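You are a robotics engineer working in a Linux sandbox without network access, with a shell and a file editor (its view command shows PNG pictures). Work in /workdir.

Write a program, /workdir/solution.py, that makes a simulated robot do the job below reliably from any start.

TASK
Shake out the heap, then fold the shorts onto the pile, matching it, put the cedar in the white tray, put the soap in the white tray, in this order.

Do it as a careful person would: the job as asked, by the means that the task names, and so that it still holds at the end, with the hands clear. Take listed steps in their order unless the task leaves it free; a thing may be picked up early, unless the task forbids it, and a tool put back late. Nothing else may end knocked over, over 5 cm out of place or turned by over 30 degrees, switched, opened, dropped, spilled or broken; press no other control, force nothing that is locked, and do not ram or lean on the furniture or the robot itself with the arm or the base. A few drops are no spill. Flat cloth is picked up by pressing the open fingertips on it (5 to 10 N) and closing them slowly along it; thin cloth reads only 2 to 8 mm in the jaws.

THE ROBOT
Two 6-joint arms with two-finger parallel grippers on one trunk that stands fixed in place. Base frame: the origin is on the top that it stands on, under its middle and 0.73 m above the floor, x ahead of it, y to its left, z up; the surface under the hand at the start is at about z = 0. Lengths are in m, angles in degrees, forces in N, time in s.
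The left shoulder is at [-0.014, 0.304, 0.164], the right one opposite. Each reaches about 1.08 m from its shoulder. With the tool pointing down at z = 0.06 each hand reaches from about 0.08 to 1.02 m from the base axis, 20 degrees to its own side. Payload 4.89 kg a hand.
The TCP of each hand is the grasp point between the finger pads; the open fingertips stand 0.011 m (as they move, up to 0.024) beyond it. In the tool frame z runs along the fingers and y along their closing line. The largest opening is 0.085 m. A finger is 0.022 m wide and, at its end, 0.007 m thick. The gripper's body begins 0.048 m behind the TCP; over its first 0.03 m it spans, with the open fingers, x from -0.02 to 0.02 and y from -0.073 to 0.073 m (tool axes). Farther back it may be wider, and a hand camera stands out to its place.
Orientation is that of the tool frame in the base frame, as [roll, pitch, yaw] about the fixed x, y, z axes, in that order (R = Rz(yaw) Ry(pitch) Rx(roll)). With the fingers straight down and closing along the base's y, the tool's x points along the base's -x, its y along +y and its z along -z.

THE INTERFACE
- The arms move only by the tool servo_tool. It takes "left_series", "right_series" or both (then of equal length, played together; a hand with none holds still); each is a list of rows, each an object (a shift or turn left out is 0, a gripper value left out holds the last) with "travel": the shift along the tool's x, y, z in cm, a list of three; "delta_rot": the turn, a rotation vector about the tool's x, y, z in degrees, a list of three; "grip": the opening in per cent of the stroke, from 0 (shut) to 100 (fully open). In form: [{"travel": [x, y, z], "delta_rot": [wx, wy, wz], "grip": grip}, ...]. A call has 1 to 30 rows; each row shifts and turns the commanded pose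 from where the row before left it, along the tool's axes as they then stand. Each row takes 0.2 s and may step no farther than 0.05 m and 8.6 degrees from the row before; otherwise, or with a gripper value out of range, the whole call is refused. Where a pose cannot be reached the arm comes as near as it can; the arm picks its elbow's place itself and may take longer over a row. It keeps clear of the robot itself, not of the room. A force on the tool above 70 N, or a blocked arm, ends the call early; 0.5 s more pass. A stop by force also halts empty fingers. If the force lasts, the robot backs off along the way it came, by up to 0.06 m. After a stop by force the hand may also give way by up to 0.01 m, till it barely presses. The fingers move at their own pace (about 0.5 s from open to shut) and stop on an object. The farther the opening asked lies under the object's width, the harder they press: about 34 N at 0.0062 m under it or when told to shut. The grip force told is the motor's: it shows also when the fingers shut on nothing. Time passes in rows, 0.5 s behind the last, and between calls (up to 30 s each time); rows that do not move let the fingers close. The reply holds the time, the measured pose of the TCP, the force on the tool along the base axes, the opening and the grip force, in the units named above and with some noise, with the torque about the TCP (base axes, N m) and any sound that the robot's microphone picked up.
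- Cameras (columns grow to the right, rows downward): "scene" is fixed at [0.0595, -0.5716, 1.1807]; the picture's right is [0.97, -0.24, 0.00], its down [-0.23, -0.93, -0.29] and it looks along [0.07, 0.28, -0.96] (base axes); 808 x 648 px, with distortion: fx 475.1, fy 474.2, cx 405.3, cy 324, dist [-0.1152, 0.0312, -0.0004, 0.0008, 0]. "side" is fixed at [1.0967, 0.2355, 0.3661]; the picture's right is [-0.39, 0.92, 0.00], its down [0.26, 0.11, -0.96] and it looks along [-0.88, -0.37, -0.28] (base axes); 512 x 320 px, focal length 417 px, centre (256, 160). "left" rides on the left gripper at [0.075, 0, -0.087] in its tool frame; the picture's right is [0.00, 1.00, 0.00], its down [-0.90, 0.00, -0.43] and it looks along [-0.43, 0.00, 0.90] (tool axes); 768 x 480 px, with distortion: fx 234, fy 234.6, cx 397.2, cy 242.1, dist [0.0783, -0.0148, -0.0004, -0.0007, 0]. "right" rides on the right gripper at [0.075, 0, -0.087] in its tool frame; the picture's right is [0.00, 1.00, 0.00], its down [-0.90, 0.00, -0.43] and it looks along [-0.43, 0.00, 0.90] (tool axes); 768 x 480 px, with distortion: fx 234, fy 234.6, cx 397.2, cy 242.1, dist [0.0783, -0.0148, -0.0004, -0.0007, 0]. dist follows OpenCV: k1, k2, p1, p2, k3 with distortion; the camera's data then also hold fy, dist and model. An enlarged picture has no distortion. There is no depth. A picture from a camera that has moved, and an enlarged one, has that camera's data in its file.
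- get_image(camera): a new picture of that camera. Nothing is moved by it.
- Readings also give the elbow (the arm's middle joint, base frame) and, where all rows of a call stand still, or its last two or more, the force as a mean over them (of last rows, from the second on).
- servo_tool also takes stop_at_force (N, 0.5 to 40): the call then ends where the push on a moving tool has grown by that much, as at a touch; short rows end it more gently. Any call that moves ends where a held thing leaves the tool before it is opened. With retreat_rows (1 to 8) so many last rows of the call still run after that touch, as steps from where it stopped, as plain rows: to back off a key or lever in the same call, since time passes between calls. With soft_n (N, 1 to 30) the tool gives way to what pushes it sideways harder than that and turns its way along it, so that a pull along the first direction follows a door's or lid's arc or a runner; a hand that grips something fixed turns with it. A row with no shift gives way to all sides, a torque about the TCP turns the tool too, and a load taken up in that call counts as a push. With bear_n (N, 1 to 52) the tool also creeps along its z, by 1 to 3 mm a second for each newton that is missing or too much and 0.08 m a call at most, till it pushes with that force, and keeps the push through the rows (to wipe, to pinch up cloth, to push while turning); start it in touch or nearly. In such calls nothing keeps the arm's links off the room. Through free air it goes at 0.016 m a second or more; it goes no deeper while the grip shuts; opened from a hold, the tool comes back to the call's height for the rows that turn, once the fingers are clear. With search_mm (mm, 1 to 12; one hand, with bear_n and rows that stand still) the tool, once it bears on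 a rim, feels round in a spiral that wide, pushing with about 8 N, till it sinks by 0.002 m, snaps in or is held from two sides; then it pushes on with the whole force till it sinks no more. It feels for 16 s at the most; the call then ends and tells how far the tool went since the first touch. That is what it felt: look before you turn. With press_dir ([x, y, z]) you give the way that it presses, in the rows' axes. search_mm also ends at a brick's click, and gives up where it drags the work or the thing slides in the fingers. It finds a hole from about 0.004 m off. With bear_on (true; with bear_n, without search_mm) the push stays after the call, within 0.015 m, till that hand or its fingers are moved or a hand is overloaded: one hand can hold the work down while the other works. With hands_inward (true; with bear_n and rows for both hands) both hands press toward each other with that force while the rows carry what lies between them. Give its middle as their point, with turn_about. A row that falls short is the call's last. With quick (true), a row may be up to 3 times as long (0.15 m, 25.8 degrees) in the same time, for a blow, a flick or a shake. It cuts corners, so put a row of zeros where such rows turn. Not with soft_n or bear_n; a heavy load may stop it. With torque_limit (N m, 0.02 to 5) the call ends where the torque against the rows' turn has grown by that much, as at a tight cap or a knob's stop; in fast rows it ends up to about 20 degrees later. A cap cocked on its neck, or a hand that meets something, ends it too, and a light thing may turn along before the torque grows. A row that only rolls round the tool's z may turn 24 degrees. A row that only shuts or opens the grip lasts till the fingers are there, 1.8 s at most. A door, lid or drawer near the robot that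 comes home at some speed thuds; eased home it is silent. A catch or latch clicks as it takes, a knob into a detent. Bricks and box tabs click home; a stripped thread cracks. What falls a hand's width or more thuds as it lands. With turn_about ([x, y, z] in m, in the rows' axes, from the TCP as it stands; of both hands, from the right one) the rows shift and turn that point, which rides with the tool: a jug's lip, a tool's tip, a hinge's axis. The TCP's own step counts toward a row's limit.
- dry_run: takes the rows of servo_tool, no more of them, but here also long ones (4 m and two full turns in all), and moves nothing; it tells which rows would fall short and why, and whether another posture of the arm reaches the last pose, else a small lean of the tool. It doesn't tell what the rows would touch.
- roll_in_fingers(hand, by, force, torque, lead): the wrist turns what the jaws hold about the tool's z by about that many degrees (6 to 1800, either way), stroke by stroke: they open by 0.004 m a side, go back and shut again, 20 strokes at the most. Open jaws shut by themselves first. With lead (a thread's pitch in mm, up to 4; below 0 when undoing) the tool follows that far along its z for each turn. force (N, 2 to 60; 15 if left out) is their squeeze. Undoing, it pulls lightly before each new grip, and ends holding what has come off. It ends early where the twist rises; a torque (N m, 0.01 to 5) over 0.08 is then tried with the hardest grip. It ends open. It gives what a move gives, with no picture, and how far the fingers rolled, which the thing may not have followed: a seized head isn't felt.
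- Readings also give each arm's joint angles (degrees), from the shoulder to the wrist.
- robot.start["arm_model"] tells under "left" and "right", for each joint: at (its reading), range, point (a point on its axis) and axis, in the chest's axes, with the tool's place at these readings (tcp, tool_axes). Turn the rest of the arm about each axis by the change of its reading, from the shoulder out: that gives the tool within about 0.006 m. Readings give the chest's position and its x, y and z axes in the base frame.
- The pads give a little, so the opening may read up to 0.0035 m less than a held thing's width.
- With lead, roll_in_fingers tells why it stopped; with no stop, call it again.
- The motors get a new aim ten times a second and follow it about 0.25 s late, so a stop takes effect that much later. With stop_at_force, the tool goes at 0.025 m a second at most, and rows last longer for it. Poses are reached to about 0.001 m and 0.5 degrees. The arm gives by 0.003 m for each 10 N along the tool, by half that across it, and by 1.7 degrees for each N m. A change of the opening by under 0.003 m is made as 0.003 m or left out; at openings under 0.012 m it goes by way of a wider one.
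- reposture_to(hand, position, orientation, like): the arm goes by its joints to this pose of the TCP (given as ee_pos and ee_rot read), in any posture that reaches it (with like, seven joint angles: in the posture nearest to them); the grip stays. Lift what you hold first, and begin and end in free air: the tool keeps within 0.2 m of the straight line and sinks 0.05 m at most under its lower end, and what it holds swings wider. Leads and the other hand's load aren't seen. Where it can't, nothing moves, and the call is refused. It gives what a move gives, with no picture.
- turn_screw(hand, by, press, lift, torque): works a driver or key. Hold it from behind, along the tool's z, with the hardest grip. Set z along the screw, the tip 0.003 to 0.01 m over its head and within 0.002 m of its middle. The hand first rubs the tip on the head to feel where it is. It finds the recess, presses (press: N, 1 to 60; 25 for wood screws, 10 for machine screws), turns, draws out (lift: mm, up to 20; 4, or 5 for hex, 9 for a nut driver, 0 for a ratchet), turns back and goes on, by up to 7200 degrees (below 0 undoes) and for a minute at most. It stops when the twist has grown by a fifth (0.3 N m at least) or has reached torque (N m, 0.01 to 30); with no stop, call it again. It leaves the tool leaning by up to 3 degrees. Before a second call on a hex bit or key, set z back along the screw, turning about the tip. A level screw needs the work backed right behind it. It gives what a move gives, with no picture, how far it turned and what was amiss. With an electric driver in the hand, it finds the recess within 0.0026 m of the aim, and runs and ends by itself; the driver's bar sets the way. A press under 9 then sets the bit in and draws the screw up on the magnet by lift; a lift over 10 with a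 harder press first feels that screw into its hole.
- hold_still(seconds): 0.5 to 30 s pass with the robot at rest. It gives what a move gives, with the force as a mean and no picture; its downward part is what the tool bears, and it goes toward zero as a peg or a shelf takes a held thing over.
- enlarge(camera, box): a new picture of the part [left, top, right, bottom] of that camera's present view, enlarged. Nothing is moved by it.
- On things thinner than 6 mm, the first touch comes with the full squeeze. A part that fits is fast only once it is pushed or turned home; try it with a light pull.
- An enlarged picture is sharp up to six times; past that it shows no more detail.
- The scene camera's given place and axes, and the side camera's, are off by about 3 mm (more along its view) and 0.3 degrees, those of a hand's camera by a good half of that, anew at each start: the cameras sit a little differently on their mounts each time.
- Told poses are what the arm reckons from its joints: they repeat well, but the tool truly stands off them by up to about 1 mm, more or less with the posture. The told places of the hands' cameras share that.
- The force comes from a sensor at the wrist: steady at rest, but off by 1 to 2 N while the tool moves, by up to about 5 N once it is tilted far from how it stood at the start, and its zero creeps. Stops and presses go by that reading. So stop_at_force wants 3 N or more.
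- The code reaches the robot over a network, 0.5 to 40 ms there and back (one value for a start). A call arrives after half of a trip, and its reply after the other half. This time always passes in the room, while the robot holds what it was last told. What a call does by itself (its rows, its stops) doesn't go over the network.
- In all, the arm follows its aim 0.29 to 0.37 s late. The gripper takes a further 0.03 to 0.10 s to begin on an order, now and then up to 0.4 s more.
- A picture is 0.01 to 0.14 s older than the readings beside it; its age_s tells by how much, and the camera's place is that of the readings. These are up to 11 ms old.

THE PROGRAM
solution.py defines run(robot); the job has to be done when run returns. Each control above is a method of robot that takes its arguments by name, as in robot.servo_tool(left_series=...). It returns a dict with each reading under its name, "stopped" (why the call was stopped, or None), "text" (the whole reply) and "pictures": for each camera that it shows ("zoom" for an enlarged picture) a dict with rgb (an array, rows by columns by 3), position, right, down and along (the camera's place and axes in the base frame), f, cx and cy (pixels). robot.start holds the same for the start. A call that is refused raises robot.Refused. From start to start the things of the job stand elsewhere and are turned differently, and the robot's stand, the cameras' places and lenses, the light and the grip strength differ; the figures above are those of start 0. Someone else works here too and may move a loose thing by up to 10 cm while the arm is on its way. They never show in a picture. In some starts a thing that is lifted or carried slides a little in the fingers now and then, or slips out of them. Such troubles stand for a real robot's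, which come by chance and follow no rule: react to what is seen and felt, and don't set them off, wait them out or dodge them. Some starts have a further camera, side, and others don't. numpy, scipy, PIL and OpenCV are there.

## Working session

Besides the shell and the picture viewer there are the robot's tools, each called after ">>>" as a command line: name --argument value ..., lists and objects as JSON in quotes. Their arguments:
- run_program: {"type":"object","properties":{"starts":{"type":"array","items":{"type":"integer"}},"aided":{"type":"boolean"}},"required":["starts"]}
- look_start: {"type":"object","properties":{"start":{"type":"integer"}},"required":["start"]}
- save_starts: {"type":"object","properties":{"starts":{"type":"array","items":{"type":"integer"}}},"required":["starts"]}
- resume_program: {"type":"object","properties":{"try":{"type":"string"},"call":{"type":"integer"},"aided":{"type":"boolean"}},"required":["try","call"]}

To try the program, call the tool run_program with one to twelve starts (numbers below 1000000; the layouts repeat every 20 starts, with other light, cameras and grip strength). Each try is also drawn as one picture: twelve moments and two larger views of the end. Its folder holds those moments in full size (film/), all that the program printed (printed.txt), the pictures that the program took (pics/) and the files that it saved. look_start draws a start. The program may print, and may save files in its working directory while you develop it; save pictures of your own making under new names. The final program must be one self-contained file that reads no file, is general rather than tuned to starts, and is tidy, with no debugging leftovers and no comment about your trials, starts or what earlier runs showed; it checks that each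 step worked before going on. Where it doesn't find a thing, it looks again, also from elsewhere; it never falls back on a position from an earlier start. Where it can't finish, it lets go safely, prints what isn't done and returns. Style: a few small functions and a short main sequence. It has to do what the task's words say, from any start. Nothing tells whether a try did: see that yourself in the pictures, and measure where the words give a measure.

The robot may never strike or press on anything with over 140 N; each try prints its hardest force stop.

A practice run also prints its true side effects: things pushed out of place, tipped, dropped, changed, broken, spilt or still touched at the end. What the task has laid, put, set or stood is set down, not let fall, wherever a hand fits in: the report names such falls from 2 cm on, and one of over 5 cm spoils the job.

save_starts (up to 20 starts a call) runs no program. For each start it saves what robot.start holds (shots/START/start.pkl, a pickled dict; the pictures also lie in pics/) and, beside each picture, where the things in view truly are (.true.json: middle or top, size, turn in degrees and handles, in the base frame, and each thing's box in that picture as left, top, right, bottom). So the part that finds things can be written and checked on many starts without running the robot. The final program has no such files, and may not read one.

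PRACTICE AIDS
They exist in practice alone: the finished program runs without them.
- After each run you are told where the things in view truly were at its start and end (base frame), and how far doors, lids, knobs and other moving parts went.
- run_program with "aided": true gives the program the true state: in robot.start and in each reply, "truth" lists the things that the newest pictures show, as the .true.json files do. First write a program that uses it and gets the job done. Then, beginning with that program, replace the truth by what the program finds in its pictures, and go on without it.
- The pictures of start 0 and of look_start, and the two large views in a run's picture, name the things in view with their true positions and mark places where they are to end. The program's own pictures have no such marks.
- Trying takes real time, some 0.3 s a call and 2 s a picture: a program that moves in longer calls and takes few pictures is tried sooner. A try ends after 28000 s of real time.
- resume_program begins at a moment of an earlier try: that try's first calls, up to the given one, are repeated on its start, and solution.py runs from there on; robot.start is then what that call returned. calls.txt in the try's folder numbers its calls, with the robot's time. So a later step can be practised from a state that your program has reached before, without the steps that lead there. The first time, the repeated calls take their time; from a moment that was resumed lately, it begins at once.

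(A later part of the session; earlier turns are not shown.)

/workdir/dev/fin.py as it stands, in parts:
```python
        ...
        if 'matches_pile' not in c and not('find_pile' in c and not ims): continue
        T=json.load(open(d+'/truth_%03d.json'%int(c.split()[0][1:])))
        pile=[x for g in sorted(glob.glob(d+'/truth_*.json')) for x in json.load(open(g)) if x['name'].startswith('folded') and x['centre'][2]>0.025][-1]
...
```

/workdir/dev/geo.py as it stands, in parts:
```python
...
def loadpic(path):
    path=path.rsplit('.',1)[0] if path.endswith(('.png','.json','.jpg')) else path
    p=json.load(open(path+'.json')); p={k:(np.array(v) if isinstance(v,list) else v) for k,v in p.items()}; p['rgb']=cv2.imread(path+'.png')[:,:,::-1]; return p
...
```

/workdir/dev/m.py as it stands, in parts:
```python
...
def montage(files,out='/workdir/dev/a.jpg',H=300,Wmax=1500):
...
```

```bash
cd /workdir/dev; cat m.py; cat wrap.py; cat hang.py
```

```text
#!/usr/bin/env python3
"""m.py RUN [-h H] [from [to]] | files"""
import sys,cv2,numpy as np,os,glob
def montage(files,out='/workdir/dev/a.jpg',H=300,Wmax=1500):
    rows=[[]]
    for f in files:
        x=cv2.imread(f) if isinstance(f,str) else f
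        x=cv2.resize(x,(int(x.shape[1]*H/x.shape[0]),H),interpolation=cv2.INTER_AREA)
        if isinstance(f,str): cv2.putText(x,os.path.basename(f)[:-4],(4,16),0,0.55,(0,255,255),2)
        if sum(i.shape[1] for i in rows[-1])+x.shape[1]>Wmax and rows[-1]: rows.append([])
        rows[-1].append(x)
    r=[np.hstack(a) for a in rows]; W=max(x.shape[1] for x in r)
    cv2.imwrite(out,np.vstack([np.pad(x,((0,0),(0,W-x.shape[1]),(0,0))) for x in r]),[1,88])
def rundir(n): return sorted(glob.glob('/workdir/runs/%03d_*'%int(n)))[0]
if __name__=='__main__':
    if os.path.exists('/workdir/dev/a.jpg'): os.remove('/workdir/dev/a.jpg')
    a=sys.argv[1:]; H=300
    if '-h' in a: i=a.index('-h'); H=int(a[i+1]); del a[i:i+2]
    if a[0].isdigit():
        fs=sorted(glob.glob(rundir(a[0])+'/pics/*.png'))
        num=lambda f:int(os.path.basename(f)[:3])
        if len(a)>1 and ',' in a[1]: fs=[f for f in fs if num(f) in [int(x) for x in a[1].split(',') if x]]
        else:
            lo=int(a[1]) if len(a)>1 else 1; hi=int(a[2]) if len(a)>2 else 999
            fs=[f for f in fs if lo<=num(f)<=hi]
        a=fs
    montage([f for f in a if os.path.exists(f)],H=H)
"""development proxy: compact log + kinematic warnings"""
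import time, numpy as np, kin
from scipy.spatial.transform import Rotation as Rot
HANDS=('left','right')
class Log:
    watch=(); checking=True
    def __init__(s,robot): s.robot=robot; s.start=s.last=robot.start; s.n=0; s.Refused=robot.Refused; s.t0=time.time()
    def note(s,*a):
        open('log.txt','a').write(' '.join(map(str,a))+'\n')
    def check(s,kw):
        q={h:np.array(s.last[h+'_joint angles'])[kin.IDX] for h in HANDS}; worst={}
        PS={h:list(kin.fk(h,q[h])[:2]) for h in HANDS}
        N=len(kw.get('left_series') or kw['right_series'])
        for i in range(N):
            for h in HANDS:
                if not kw.get(h+'_series'): continue
                row=kw[h+'_series'][i]; P,S=PS[h]
                PS[h]=[P+S@np.array(row.get('travel',[0,0,0]))/100, S@Rot.from_rotvec(row.get('delta_rot',[0,0,0]),degrees=True).as_matrix()]
                if i%2==0 and i<N-1: continue
                q[h],e=kin.ik1(h,*PS[h],q[h]); c=kin.clear(h,q[h]); c['ik']=0.023-e
                for k,v in c.items():
                    if v<worst.get(h+' '+k,(0.02,))[0]: worst[h+' '+k]=(round(float(v),3),i)
            if i%2==0 and i<N-1: continue
            v=kin.between(q['left'],q['right'])
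            if v[0]<worst.get('between',(0.03,))[0]: worst['between']=v+(i,)
        if worst: s.note('   WARN',worst); print('WARN',s.n+1,worst)
    def __getattr__(s,name):
        def call(**kw):
            import sys
            f=sys._getframe(1); who=[]
            while f and len(who)<6:
                if f.f_code.co_filename.endswith('prog.py'): who.append(f.f_code.co_name)
                f=f.f_back
            if name=='servo_tool' and s.checking: s.check(kw)
            t=time.time(); r=getattr(s.robot,name)(**kw); s.n+=1
            if 'left_ee_pos' in r: s.last=r
            s.note(f"#{s.n} {name[:5]} {'<'.join(w for w in who if w not in('call','play','run'))} t={r.get('clock')} rt={time.time()-t:.0f} {time.strftime('%H:%M:%S')} {r['stopped'] or ''} {kw.get('camera','')}")
            if name in('servo_tool','hold_still','reposture_to'):
                for h in HANDS:
                    if name!='servo_tool' or h+'_series' in kw:
                        s.note(f"   {h[0]} {np.round(r[h+'_ee_pos'],3)} F {r[h+'_contact_force']} w {r[h+'_width']} {r[h+'_finger_force']} J {np.round(r[h+'_joint angles']).astype(int)[kin.IDX]}")
            g=[x for x in r.get('truth') or [] if 'green' in x['name']]
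            if g and 'own_corners' in g[0] and name!='get_image': s.note(f"   T {g[0]['own_corners']} n {g[0]['neck']} open {g[0]['lies_open']} C {g[0]['corners'] if g[0]['centre'][1]>-0.1 else ''} top {g[0]['top_z']}".replace(', ',' '))
            if name=='get_image' and r.get('truth'):
                import json; json.dump(r['truth'],open(f'truth_{s.n:03d}.json','w'))
                s.note('   O',[(x['name'][:5],x['centre'],x.get('yaw'),x.get('tilt')) for x in r['truth'] if x['name'] in('cedar','soap','white tray')])
            if r['stopped']: print(s.n,r['stopped'][:200])
            if name in('servo_tool','hold_still') and set(who)&set(s.watch) and who[1]!='grip':
                s.get_image(camera='side' if 'side' in s.start['pictures'] else 'scene')
            return r
        return call
import re,sys,numpy as np
for d in sys.argv[1:]:
    print(d); L=open(f'/workdir/runs/{d}/log.txt').read().split('\n#')
    for b in L:
        h=b.split('\n')[0]
        T=re.search(r'T \[\[(.*?)\]\]',b); r=re.search(r'\n   r \[(.*?)\].*? w (\S+)',b)
        if not T or not r: continue
        C=np.array([c.split() for c in T.group(1).split('] [')],float); P=np.array(r.group(1).split(),float)
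        if 'shake<shake_in' in h: print(h.split()[0].rjust(4),'w',r.group(2),'dist HHWW',np.linalg.norm(C-P,axis=1).round(2),'z',C[:,2].round(2),end='')
        if 'carry<catch_other' in h: print('  trail y',C[:,1].round(2),'x',C[:,0].round(2),end='')
        if 'lay_trailing' in h and 'let_go' not in h: print(' LAID')
        if 'shake<spread' in h: print(' SPREAD z',C[:,2].round(2))
```

```bash
cd /workdir/dev; sed -n 128,175p ../runs/024_start16/log.txt | cut -c1-220; grep -A1 -E "^ *4[4-7]" ../runs/024_start16/calls.txt | cut -c1-300; for s in 13 19 16 18; do echo == $s; grep -A3 -E "pinch<fold_onto|pinch<halve" ../runs/024_start$s/log.txt | grep -v get_i | cut -c1-200; done
```

```text
   l [ 0.186 -0.224  0.106] F [0.8, -0.2, -0.2] w 0.0384 0.1 J [ 66  25 100 134  86 -21]
   r [ 0.186 -0.576  0.106] F [0.3, 0.9, -0.1] w 0.0381 0.0 J [-91 -17 139  87  91  -2]
   T [[0.601 -0.682 0.003] [0.594 -0.113 -0.031] [0.162 -0.216 0.024] [0.154 -0.582 0.021]] n [0.146 -0.405 0.002] open 0.87 C  top 0.028
#39 servo move<spread<advance<fold_shorts t=95.0 rt=9 13:48:57  
   l [ 0.299 -0.     0.22 ] F [0.1, -1.2, -0.7] w 0.0384 0.0 J [ 42  -6 118 121  85 -28]
   r [ 0.401 -0.66   0.218] F [0.3, 1.3, 0.3] w 0.0381 0.0 J [-55   4 102  81  88   5]
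   T [[0.601 -0.682 0.003] [0.594 -0.113 -0.031] [0.162 -0.216 0.024] [0.154 -0.582 0.021]] n [0.146 -0.405 0.002] open 0.87 C  top 0.028
#40 servo move<look_at_table<advance<fold_shorts t=97.2 rt=3 13:49:00  
   l [0.449 0.221 0.302] F [-0.2, -0.9, -0.1] w 0.0852 0.1 J [  9 -10 106  96  90 -35]
   r [ 0.58  -0.399  0.331] F [1.1, 1.5, 1.2] w 0.0852 0.1 J [-10  20  66  56  95  -9]
   T [[0.601 -0.682 0.003] [0.594 -0.113 -0.031] [0.162 -0.216 0.024] [0.154 -0.582 0.021]] n [0.146 -0.405 0.002] open 0.87 C  top 0.028
#41 get_i picture<look_at_table<advance<fold_shorts t=None rt=3 13:49:02  right
   O [('cedar', [0.462, -0.012, 0.02], 91.0, 0), ('soap', [0.469, 0.068, 0.018], 76.0, 0), ('white', [0.481, 0.202, 0.017], 85.0, 0)]
#42 servo move<halve<advance<fold_shorts t=101.4 rt=7 13:49:09  
   l [ 0.192 -0.398  0.025] F [1.3, 4.7, 5.3] w 0.0561 0.9 J [63 63 42 86 60 57]
   r [ 0.414 -0.401  0.026] F [0.8, 1.0, 2.5] w 0.0552 0.0 J [-14  18 120 103  97 -11]
   T [[0.601 -0.682 0.003] [0.594 -0.113 -0.031] [0.162 -0.216 0.024] [0.154 -0.582 0.021]] n [0.147 -0.406 0.002] open 0.87 C  top 0.028
#43 get_i move<halve<advance<fold_shorts t=None rt=1 13:49:11  side
   O [('cedar', [0.462, -0.012, 0.02], 91.0, 0), ('soap', [0.469, 0.068, 0.018], 76.0, 0)]
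#44 servo pinch<halve<advance<fold_shorts t=105.2 rt=32 13:49:42  
   l [ 0.195 -0.398  0.028] F [0.5, 1.6, 8.3] w 0.0108 18.9 J [63 63 42 87 60 57]
   r [ 0.414 -0.401  0.028] F [2.0, 0.0, 8.1] w 0.0108 19.6 J [-14  17 120 103  98 -11]
   T [[0.596 -0.673 0.012] [0.597 -0.126 -0.025] [0.161 -0.234 0.024] [0.155 -0.566 0.022]] n [0.148 -0.405 0.021] open 0.85 C  top 0.031
#45 get_i pinch<halve<advance<fold_shorts t=None rt=2 13:49:44  side
   O [('cedar', [0.462, -0.012, 0.02], 91.0, 0), ('soap', [0.469, 0.068, 0.018], 76.0, 0)]
#46 servo move<carry<halve<advance<fold_shorts t=107.4 rt=19 13:50:03  
   l [ 0.354 -0.325  0.179] F [0.6, 1.0, -0.7] w 0.0096 16.8 J [57 55 31 74 84 28]
   r [ 0.535 -0.43   0.127] F [0.6, 1.2, 1.1] w 0.0096 16.5 J [-20  25  91  76  86   4]
   T [[0.599 -0.69 -0.02] [0.57 -0.304 -0.197] [0.316 -0.254 0.012] [0.27 -0.384 0.02]] n [0.316 -0.312 0.161] open 0.46 C  top 0.173
#47 get_i move<carry<halve<advance<fold_shorts t=None rt=1 13:50:04  side
   O [('cedar', [0.462, -0.012, 0.02], 91.0, 0), ('soap', [0.469, 0.068, 0.018], 76.0, 0)]
#48 servo grip<clear_hands<fold_shorts t=108.6 rt=9 13:50:13  
   l [ 0.353 -0.325  0.179] F [1.0, 0.9, 0.0] w 0.0552 0.1 J [57 55 31 74 84 28]
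   T [[0.598 -0.69 -0.021] [0.584 -0.314 -0.203] [0.327 -0.254 0.022] [0.265 -0.386 0.021]] n [0.369 -0.238 0.03] open 0.47 C  top 0.121
#49 servo move<clear_hands<fold_shorts t=109.3 rt=4 13:50:16  
   l [ 0.354 -0.325  0.179] F [0.8, 0.9, 0.1] w 0.0552 0.1 J [57 55 31 74 84 28]
   r [ 0.535 -0.43   0.127] F [0.7, 1.3, 0.9] w 0.0093 16.5 J [-20  25  91  76  86   4]
   T [[0.598 -0.69 -0.021] [0.585 -0.314 -0.203] [0.327 -0.254 0.022] [0.265 -0.386 0.021]] n [0.369 -0.238 0.03] open 0.47 C  top 0.121
#50 servo move<clear_hands<fold_shorts t=112.9 rt=21 13:50:37  
   l [0.448 0.301 0.296] F [1.1, -0.1, -0.6] w 0.0552 0.0 J [ -3 -15 110  95  90 -48]
   T [[0.598 -0.69 -0.021] [0.583 -0.314 -0.203] [0.327 -0.254 0.022] [0.265 -0.386 0.021]] n [0.368 -0.238 0.03] open 0.46 C  top 0.121
#51 servo move<clear_hands<fold_shorts t=119.0 rt=55 13:51:33  
   r [ 0.38  -0.418  0.071] F [0.5, 0.7, 2.3] w 0.0033 3.8 J [-39  -8 140 112  74  38]
   T [[0.366 -0.433 0.001] [0.477 -0.395 0.001] [0.398 -0.315 0.006] [0.262 -0.303 0.018]] n [0.428 -0.259 0.012] open 0.22 C  top 0.076
#52 servo grip<let_go<clear_hands<fold_shorts t=120.0 rt=11 13:51:43  
   r [ 0.38 -0.42  0.07] F [0.5, 0.6, 1.3] w 0.0381 0.0 J [-39  -8 140 112  74  38]
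   T [[0.366 -0.433 0.001] [0.477 -0.395 0.001] [0.399 -0.314 0.005] [0.263 -0.301 0.018]] n [0.429 -0.257 0.012] open 0.22 C  top 0.078
#53 servo move<let_go<clear_hands<fold_shorts t=120.9 rt=8 13:51:51  
44 105.2 s servo_tool
45 105.2 s get_image
46 107.4 s servo_tool
47 107.4 s get_image
48 108.6 s servo_tool
== 13
#72 servo pinch<halve<advance<fold_shorts t=194.9 rt=35 14:02:19  
   l [ 0.194 -0.397  0.029] F [1.3, 1.4, 9.4] w 0.0065 19.4 J [63 63 42 87 59 58]
   r [ 0.411 -0.399  0.029] F [-1.4, -0.7, 8.3] w 0.0057 21.2 J [-13  17 120 103  98 -11]
   T [[0.591 -0.675 -0.007] [0.584 -0.108 -0.022] [0.158 -0.247 0.028] [0.162 -0.559 0.024]] n [0.146 -0.402 0.022] open 0.84 C  top 0.033
   O [('cedar', [0.466, 0.002, 0.02], 93.0, 0), ('soap', [0.47, 0.082, 0.018], 78.0, 0)]
#74 servo move<carry<halve<advance<fold_shorts t=199.9 rt=48 14:03:09  
   l [ 0.459 -0.302  0.57 ] F [0.3, -1.5, -10.8] w 0.0049 33.6 J [ 45  26  47 119  68 -20]
--
#91 servo pinch<fold_onto_pile<advance<fold_shorts t=231.1 rt=148 14:07:40  
   l [ 0.514 -0.3    0.03 ] F [0.0, -0.2, 7.4] w 0.0084 18.0 J [45 61 44 99 76 69]
   r [ 0.324 -0.388  0.031] F [1.9, 0.8, 6.0] w 0.0089 32.9 J [-23 -18 157 140  90 -48]
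   T [[0.583 -0.465 -0.071] [0.611 -0.423 -0.074] [0.357 -0.132 0.025] [0.381 -0.156 0.011]] n [0.213 -0.189 0.007] open 0.41 C  top 0.041
   O [('cedar', [0.466, 0.002, 0.02], 93.0, 0), ('soap', [0.47, 0.082, 0.018], 78.0, 0)]
#93 servo move<carry<carry<fold_onto_pile<advance t=233.6 rt=29 14:08:11  
   l [ 0.529 -0.182  0.315] F [0.0, -0.5, -1.5] w 0.0073 13.5 J [37 38 44 79 75 82]
== 19
#74 servo pinch<halve<advance<fold_shorts t=206.5 rt=18 14:03:20  
   l [ 0.192 -0.394  0.029] F [-0.9, -3.9, 11.5] w 0.0088 25.4 J [63 62 44 88 59 56]
   r [ 0.423 -0.396  0.028] F [0.4, 3.9, 10.7] w 0.0054 14.1 J [-13  18 118 102  97 -10]
   T [[0.589 -0.112 -0.026] [0.586 -0.671 -0.023] [0.172 -0.546 0.029] [0.156 -0.242 0.016]] n [0.165 -0.39 0.018] open 0.83 C  top 0.032
   O [('cedar', [0.489, 0.047, 0.02], 104.0, 0), ('soap', [0.478, 0.126, 0.018], 89.0, 0)]
#76 servo move<carry<halve<advance<fold_shorts t=211.4 rt=31 14:03:53  
   l [ 0.458 -0.305  0.568] F [-1.9, -2.3, -10.7] w 0.0051 17.9 J [ 46  27  47 118  68 -20]
--
#93 servo pinch<fold_onto_pile<advance<fold_shorts t=238.3 rt=57 14:08:03  
   l [ 0.528 -0.309  0.031] F [-1.8, -2.0, 8.5] w 0.0082 25.9 J [44 64 38 97 75 69]
   r [ 0.34  -0.398  0.03 ] F [0.0, -0.8, 6.2] w 0.0088 25.2 J [-24 -14 155 141  90 -50]
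   T [[0.603 -0.438 -0.073] [0.574 -0.433 -0.084] [0.352 -0.136 0.001] [0.357 -0.147 0.029]] n [0.214 -0.207 0.02] open 0.38 C  top 0.037
   O [('cedar', [0.489, 0.047, 0.02], 104.0, 0), ('soap', [0.478, 0.126, 0.018], 89.0, 0)]
#95 servo move<carry<carry<fold_onto_pile<advance t=241.0 rt=40 14:08:44  
   l [ 0.527 -0.183  0.316] F [-0.9, -1.8, -1.1] w 0.0065 21.8 J [38 37 45 80 75 82]
== 16
#44 servo pinch<halve<advance<fold_shorts t=105.2 rt=32 13:49:42  
   l [ 0.195 -0.398  0.028] F [0.5, 1.6, 8.3] w 0.0108 18.9 J [63 63 42 87 60 57]
   r [ 0.414 -0.401  0.028] F [2.0, 0.0, 8.1] w 0.0108 19.6 J [-14  17 120 103  98 -11]
   T [[0.596 -0.673 0.012] [0.597 -0.126 -0.025] [0.161 -0.234 0.024] [0.155 -0.566 0.022]] n [0.148 -0.405 0.021] open 0.85 C  top 0.031
   O [('cedar', [0.462, -0.012, 0.02], 91.0, 0), ('soap', [0.469, 0.068, 0.018], 76.0, 0)]
#46 servo move<carry<halve<advance<fold_shorts t=107.4 rt=19 13:50:03  
   l [ 0.354 -0.325  0.179] F [0.6, 1.0, -0.7] w 0.0096 16.8 J [57 55 31 74 84 28]
--
#110 servo pinch<halve<advance<fold_shorts t=280.1 rt=56 14:13:16  
   l [ 0.197 -0.396  0.029] F [0.9, 2.7, 7.9] w 0.0069 11.5 J [62 62 43 88 59 57]
   r [ 0.421 -0.397  0.028] F [-0.2, 2.0, 8.6] w 0.0036 20.9 J [-13  18 119 102  97 -10]
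   T [[0.591 -0.682 -0.028] [0.593 -0.119 -0.021] [0.174 -0.233 0.026] [0.163 -0.554 0.021]] n [0.155 -0.4 0.026] open 0.83 C  top 0.03
   O [('cedar', [0.462, -0.012, 0.02], 91.0, 0), ('soap', [0.469, 0.068, 0.018], 76.0, 0)]
#112 servo move<carry<halve<advance<fold_shorts t=284.9 rt=89 14:14:48  
   l [ 0.459 -0.306  0.569] F [0.9, -2.5, -11.4] w 0.0051 20.5 J [ 46  27  46 118  68 -21]
--
#129 servo pinch<fold_onto_pile<advance<fold_shorts t=312.0 rt=59 14:19:45  
   l [ 0.514 -0.306  0.03 ] F [-0.5, 2.6, 8.4] w 0.012 20.0 J [ 45  61  43 100  76  72]
   r [ 0.332 -0.402  0.028] F [1.6, -0.4, 8.0] w 0.0105 19.4 J [-26 -15 156 141  90 -53]
   T [[0.571 -0.436 -0.097] [0.609 -0.441 -0.069] [0.358 -0.146 0.025] [0.357 -0.259 0.003]] n [0.203 -0.2 0.013] open 0.4 C  top 0.04
   O [('cedar', [0.462, -0.012, 0.02], 91.0, 0), ('soap', [0.469, 0.068, 0.018], 76.0, 0)]
#131 servo move<carry<carry<fold_onto_pile<advance t=314.5 rt=38 14:20:26  
   l [ 0.528 -0.182  0.316] F [0.4, 0.3, 0.2] w 0.0108 17.8 J [37 38 44 80 75 82]
== 18
#55 servo pinch<halve<advance<fold_shorts t=152.3 rt=42 13:55:04  
   l [ 0.191 -0.407  0.029] F [-0.6, 0.2, 8.9] w 0.0096 19.0 J [63 64 40 86 59 59]
   r [ 0.416 -0.407  0.028] F [-3.1, 3.1, 8.8] w 0.0109 20.1 J [-14  18 120 103  98 -12]
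   T [[0.587 -0.685 -0.033] [0.591 -0.132 -0.028] [0.167 -0.241 0.028] [0.166 -0.55 0.028]] n [0.153 -0.403 0.025] open 0.83 C  top 0.039
   O [('cedar', [0.463, 0.009, 0.02], 88.0, 0), ('soap', [0.474, 0.088, 0.018], 73.0, 0)]
#57 servo move<carry<halve<advance<fold_shorts t=157.3 rt=81 13:56:29  
   l [ 0.459 -0.302  0.567] F [1.1, -0.3, -8.5] w 0.0051 20.1 J [ 45  26  47 118  68 -21]
--
#74 servo pinch<fold_onto_pile<advance<fold_shorts t=185.2 rt=35 13:59:42  
   l [ 0.51  -0.306  0.03 ] F [-0.3, -0.7, 7.1] w 0.0077 17.8 J [ 45  61  44 100  75  73]
   r [ 0.327 -0.403  0.029] F [0.1, 0.7, 8.5] w 0.0115 20.2 J [-27 -16 156 140  90 -56]
   T [[0.573 -0.436 -0.074] [0.61 -0.414 -0.067] [0.331 -0.28 0.001] [0.352 -0.242 0.008]] n [0.209 -0.196 0.019] open 0.36 C  top 0.044
   O [('cedar', [0.463, 0.009, 0.02], 88.0, 0), ('soap', [0.474, 0.088, 0.018], 73.0, 0)]
#76 servo move<carry<carry<fold_onto_pile<advance t=187.7 rt=22 14:00:06  
   l [ 0.527 -0.18   0.315] F [-0.3, 0.1, -1.2] w 0.0067 16.0 J [37 37 46 81 75 82]
```

```bash
cd /workdir/dev; cat > hv.py <<'E'
"""hv.py RUNDIR...: the flat and halved states"""
import sys,glob,os,json,numpy as np,cv2,geo,m
out=[]
for d in sys.argv[1:]:
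    d='/workdir/runs/'+d
    L=[l for l in open(d+'/log.txt') if l.startswith('#')]
    pics=[f for f in sorted(glob.glob(d+'/pics/*.png'),key=lambda f:int(os.path.basename(f).split('_')[0])) if '/000_' not in f]
    k=-1; last=''
    for l in L:
        if 'get_i' in l:
            k+=1
            if 'look_at_table' in l and 'halve' in last:
                p=geo.loadpic(pics[k]); X=(0.08,0.62); Y=(-0.72,-0.06); res=0.0014
                im=geo.top(p,0.008,X,Y,res,False)
                tf=d+'/truth_%03d.json'%int(l.split()[0][1:])
                if os.path.exists(tf):
                    g=[x for x in json.load(open(tf)) if 'green' in x['name']][0]
                    for j,c in enumerate(g['own_corners']): cv2.circle(im,(int((Y[1]-c[1])/res),int((X[1]-c[0])/res)),3,(0,0,255) if j<2 else (255,0,0),-1)
                cv2.putText(im,d[-11:]+' '+os.path.basename(pics[k]),(3,14),0,0.5,(0,255,255),1); out.append(im); last=''
        elif 'look_at_table' not in l: last=l
m.montage(out,H=out[0].shape[0])
E
python3 hv.py 024_start13 024_start19 024_start16 024_start18
```

```text
(no output)
```

View /workdir/dev/a.jpg

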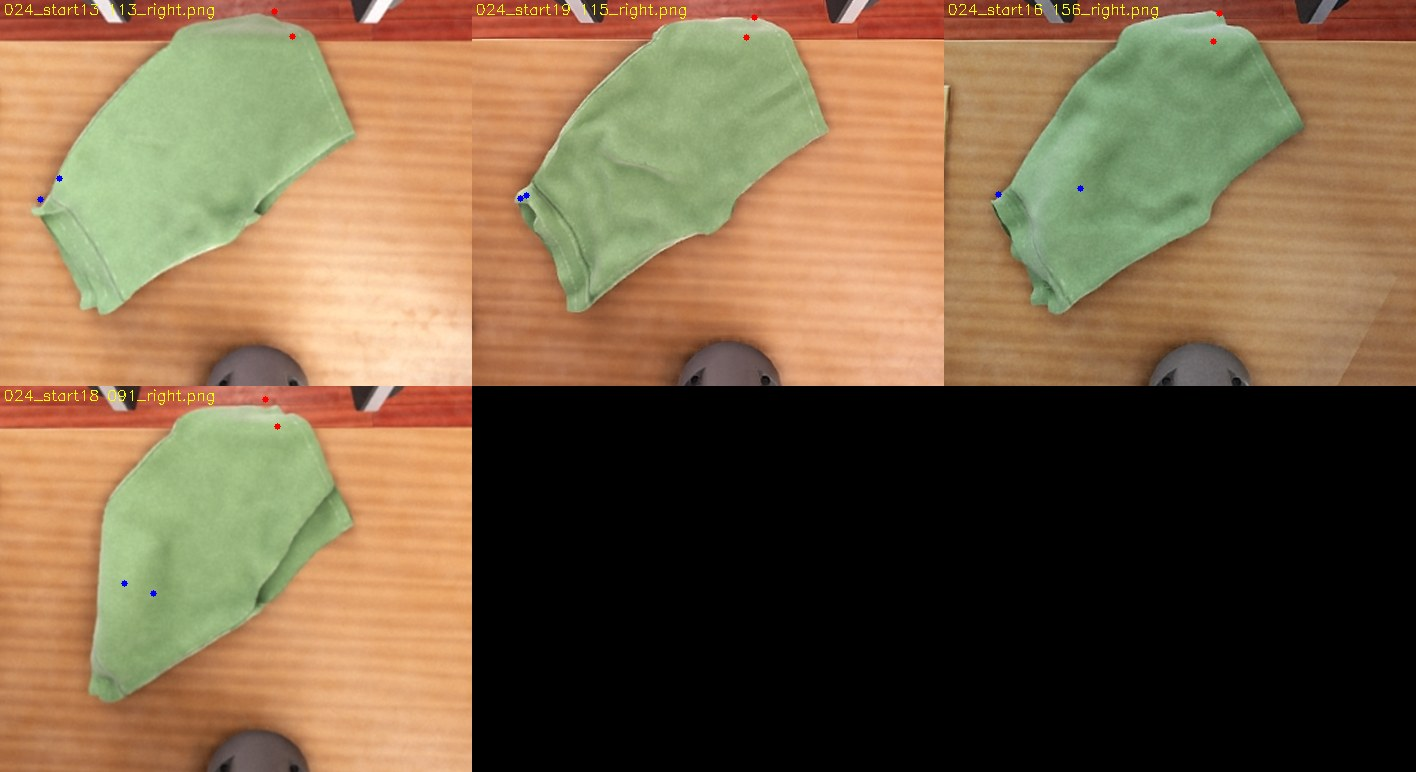

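```bash
cd /workdir/dev; cat kin.py; cat dry.py; cat t11.py
```

```text
import numpy as np, pickle
from scipy.spatial.transform import Rotation as Rot
from base import orient
M=pickle.load(open('/workdir/shots/0/start.pkl','rb'))['arm_model']
CH=np.array([0,0,0.164])
IDX=[0,1,3,4,5,6]
def rodr(a,t):
    K=np.array([[0,-a[2],a[1]],[a[2],0,-a[0]],[-a[1],a[0],0]]); return np.eye(3)+np.sin(t)*K+(1-np.cos(t))*K@K
def fk(h,q):
    m=M[h]; R=np.eye(3); t=np.zeros(3); pts=[]; axs=[]
    for i,qi in zip(IDX,q):
        p=np.array(m['point'][i]); a=np.array(m['axis'][i]); a=a/np.linalg.norm(a)
        pts.append(R@p+t+CH); axs.append(R@a)
        S=rodr(a,np.radians(qi-m['at'][i])); t=R@(p-S@p)+t; R=R@S
    return R@np.array(m['tcp'])+t+CH, R@np.array(m['tool_axes']).T, np.array(pts), np.array(axs)
def home(h): return np.array(M[h]['at'])[IDX]
def ik1(h,p,R,q):
    q=np.array(q,float); lo,hi=np.array(M[h]['range'])[IDX].T
    for it in range(60):
        P,S,pts,axs=fk(h,q)
        e=np.r_[p-P,0.3*Rot.from_matrix(R@S.T).as_rotvec()]
        if np.linalg.norm(e)<2e-4: break
        J=np.vstack([np.cross(axs,P-pts).T,0.3*axs.T])
        dq=np.degrees(J.T@np.linalg.solve(J@J.T+1e-4*np.eye(6),e)); dq*=min(1,10/np.abs(dq).max())
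        q=np.clip(q+dq,lo,hi)
    return q,np.linalg.norm(e)
def ik(h,p,R,q=None,n=8):
    q=home(h) if q is None else q
    P,S,_,_=fk(h,q); S=Rot.from_matrix(S); v=(S.inv()*R).as_rotvec(); p=np.array(p,float)
    for k in range(1,n+1): q,e=ik1(h,P+(p-P)*k/n,(S*Rot.from_rotvec(v*k/n)).as_matrix(),q)
    return q,e
def capsules(h,q):
    P,S,pts,axs=fk(h,q); b,sh,el,w1,w2,w3=pts
    lat=sh-b; lat/=np.linalg.norm(lat)
    elu=el+lat*0.131
    cam=P+S@np.array([0.075,0,-0.095])
    c={'base':(b*[1,1,0],b,0.07),'sh':(b,sh+lat*0.03,0.062),'upper':(sh,elu,0.05),'elbow':(el-lat*0.01,elu+lat*0.02,0.06),'fore':(el,w1,0.04),
       'w1':(w1-lat*0.02,w1+lat*0.1,0.042),'w2':(w1+lat*0.127-(w2-w1-lat*0.127)*0.25,w2,0.042) ,}
    wc=P-S[:,2]*0.242
    c['w2']=(w2-(wc-w2)*0.25,wc,0.042)
    c['w3']=(wc-S[:,2]*0.025,P-S[:,2]*0.1,0.04)
    c['fing']=(P-S[:,2]*0.06-S[:,1]*0.045,P-S[:,2]*0.06+S[:,1]*0.045,0.022)
    c['cam']=(cam,cam-S[:,2]*0.01,0.022)
    return c
def segd(a,b,c,d):
    t=np.linspace(0,1,15)[:,None]; A=a+(b-a)*t; B=c+(d-c)*t
    return np.linalg.norm(A[:,None]-B[None],axis=-1).min()
def clear(h,q):
    c=capsules(h,q); out={}
    out['wall']=min(min(a[0],b[0])-r for a,b,r in c.values())+0.235
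    out['table']=min(min(a[2],b[2])-r for k,(a,b,r) in c.items() if k not in('base','fing'))
    out['self']=min(segd(*c[i][:2],*c[j][:2])-c[i][2]-c[j][2] for i in('base','sh','upper') for j in('w1','w2','w3','fing','cam'))
    out['fore']=min(segd(*c['fore'][:2],*c[j][:2])-c['fore'][2]-c[j][2] for j in('w3','fing','cam'))
    out['mast']=min(segd(np.array([-0.02,0.01,0]),np.array([-0.05,0.01,1]),a,b)-r-0.02 for a,b,r in c.values())
    out['board']=min([min(x[2] for x in (a,b) if True)-r-0.045 for k,(a,b,r) in c.items() if k not in('base','fing','sh') and any(0.08<x[0]<0.58 and -0.15<x[1]<0.42 for x in (a,b))]+[1])
    return {k:round(float(v),3) for k,v in out.items()}
def between(ql,qr):
    a,b=capsules('left',ql),capsules('right',qr)
    return min((round(float(segd(*x[:2],*y[:2])-x[2]-y[2]),3),i,j) for i,x in a.items() for j,y in b.items())
def show(h,p,R,q=None):
    q,e=ik(h,p,R,q); print(h,p,np.round(q).astype(int),'ERR %.3f'%e if e>1e-3 else '',clear(h,q)); return q
if __name__=='__main__':
    print(clear('right',[-10.9,-32.3,133.2,100.9,90.8,-10.9]))
    for h in('left','right'):
        print(h)
        for x in np.arange(0.7,0.1,-0.05):
            s=''
            for y in np.arange(0.4,-0.81,-0.05):
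                q,e=ik(h,[x,y,0.012],orient(0),n=4); c=clear(h,q)
                s+=' -' if e>1e-3 else ' '+('.' if min(c.values())>0.015 else min(c,key=c.get)[0])
            print('%.2f'%x,s)
        print('     '+''.join('%2d'%abs(round(y*10)) if i%2==0 else '  ' for i,y in enumerate(np.arange(0.4,-0.81,-0.05))))
"""kinematics-only robot: from dry import fake"""
import sys,re,os,pickle,numpy as np
sys.path.insert(0,'/workdir/dev')
import kin, m, wrap
from scipy.spatial.transform import Rotation as Rot
class Fake:
    class Refused(Exception): pass
    def __init__(s,q,n=0):
        s.q=q; s.base=pickle.load(open(f'/workdir/shots/{n}/start.pkl','rb')); s.t=0; s.start=s.reply()
    def reply(s):
        r=dict(s.base); r.update(stopped=None,text='',clock=round(s.t,1),left_width=0.004,right_width=0.004)
        for h in s.q:
            P,S,_,_=kin.fk(h,s.q[h]); r[h+'_ee_pos']=P; r[h+'_ee_rot']=Rot.from_matrix(S).as_euler('xyz',degrees=True); r[h+'_joint angles']=list(np.insert(s.q[h],2,0))
        return r
    def servo_tool(s,**kw):
        for h in s.q:
            P,S,_,_=kin.fk(h,s.q[h])
            for row in kw.get(h+'_series') or []:
                k=3 if kw.get('quick') else 1
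                assert np.linalg.norm(row.get('travel',[0]))<=5*k and np.linalg.norm(row.get('delta_rot',[0]))<=8.6*k,row
                P=P+S@np.array(row.get('travel',[0,0,0]))/100; S=S@Rot.from_rotvec(row.get('delta_rot',[0,0,0]),degrees=True).as_matrix()
                s.q[h],e=kin.ik1(h,P,S,s.q[h])
        s.t+=0.5+0.2*len(kw.get('left_series') or kw['right_series'])
        return s.reply()
    def __getattr__(s,n): return lambda **kw:s.reply()
def fake(*specs,n=0):
    s=pickle.load(open(f'/workdir/shots/{n}/start.pkl','rb'))
    q={h:np.array(s[h+'_joint angles'])[kin.IDX] for h in('left','right')}
    for spec in specs:
        run,call=spec.split(':')
        for l in open(m.rundir(run)+'/log.txt'):
            if l[0]=='#' and int(l[1:].split()[0])>int(call): break
            if l[:5] in('   l ','   r '): q['left' if l[3]=='l' else 'right']=np.array(l.split('J [')[1].strip(']\n ').split(),float)
    os.makedirs('/tmp/dry',exist_ok=True); os.chdir('/tmp/dry'); open('log.txt','w').close()
    return wrap.Log(Fake(q,n))
from dry import fake
import prog, numpy as np
from prog import *
A=np.array
def new():
    a=Arms(fake(n=0)); look_at_table(a); return a
def setw(a,l,r): a.now=dict(a.now,left_width=l,right_width=r)
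def catch(a): a.move(0.04, left=[REST["left"], (0.42, -0.22, 0.22, -80, 15, 0)],right=[(0.42, -0.50, 0.48, -90, -50, 0), (0.42, -0.87, 0.22, -90, -35, 0)])
def t(name,f):
    print(name)
    try: f()
    except Trouble as e: print('   TROUBLE',e)
for sp in((0.3,-0.3),(0.26,-0.37),(0.2,-0.3),(0.53,-0.2),(0.53,-0.6),(0.35,-0.14),(0.27,0.15),(0.2,0.2),(0.35,0.05)):
    a=new(); t(f'single {sp}',lambda:(pinch_at(a,right=right_over(A(sp),0.08 if sp[1]>0 else PINCH_Z)),shake_in_right_hand(a),catch(a),lay_trailing(a),look_at_table(a)))
for sp in((0.33,-0.33),(0.3,-0.28),(0.54,-0.35),(0.4,-0.22)):
    a=new(); a.move(right=[(0.42,-0.5,0.48,-90,-50,0),(0.42, -0.20, 0.68, -90, -70, 0)])
    t(f'catch {sp}',lambda:(catch(a),pinch_at(a,left=(*sp,PINCH_Z,-120,25,0)),spread(a,0.54,0.115,0.565),look_at_table(a)))
for l,r in(((0.51,-0.19),(0.11,-0.67)),((0.51,-0.29),(0.09,-0.71)),((0.09,-0.1),(0.51,-0.55)),((0.1,-0.14),(0.53,-0.62)),((0.5,-0.2),(0.1,-0.64))):
    a=new(); t(f'hems {l} {r}',lambda:(pinch_at(a,left=(*l,PINCH_Z,-90,10,0),right=right_over(A(r))),spread(a,0.56,0.115,0.565),look_at_table(a)))
a=new(); t('waist',lambda:(pinch_at(a,left=(0.51,-0.24,PINCH_Z,-90,10,0),right=(0.51,-0.58,PINCH_Z,-90,-15,0)),spread(a,0.335,0.187,0.565),look_at_table(a)))
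for v in(0,1):
  for wx,wy in((0.14,-0.39),(0.155,-0.41)):
    prog.VARIANT=v; a=new(); t(f'halve {v} {wx}',lambda:(halve(a,A([wx,wy]),0,0.565),look_at_table(a),look_at_pile(a)))
for pile,py,w,y in(((0.263,0.082),8,(0.178,-0.223),-58),((0.269,0.187),-5,(0.196,-0.188),-64),((0.263,0.175),7,(0.2,-0.21),-60),((0.27,0.11),-9,(0.18,-0.21),-60)):
    a=new(); look_at_pile(a); t(f'fold {pile}',lambda:(fold_onto_pile(a,A(w),y,A(pile),py),look_at_pile(a,pile[1])))
for l,r in(((0.63,-0.12,0.3,-80,30,0),(0.63,-0.68,0.3,-90,-10,0)),((0.61,-0.27,0.4,-75,50,0),(0.61,-0.446,0.25,-90,-30,0)),((0.15,0.25,0.31,88,20,45),(0.15,0.05,0.31,88,10,45)),((0.38,0.2,0.08,88,5,30),(0.38,0.0,0.08,88,2,30)),((0.2,-0.393,0.028,0,-33,0),(0.42,-0.4,0.028,0,-33,0)),((0.32,-0.33,0.03,-120,25,0),(0.42,-0.87,0.22,-90,-35,0)),((0.11,-0.12,0.035,-87,10,0),(0.115,-0.68,0.035,-90,-35,0)),((0.52,-0.19,0.32,45,-15,0),(0.38,-0.33,0.32,45,0,0))):
  for wl,wr in((0.004,0),(0,0.004),(0.004,0.004)):
    a=new(); a.robot.checking=False
    try: a.move(left=[(0.45,0.1,0.3,l[3]/2,0,0),l],right=[r,r])
    except Trouble: print('setup',l)
    a.robot.checking=True
    a.holds_cloth=lambda h:dict(left=wl,right=wr)[h]>0
    t(f'clear {l[:3]} {wl} {wr}',lambda:(clear_hands(a),look_at_table(a)))
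```

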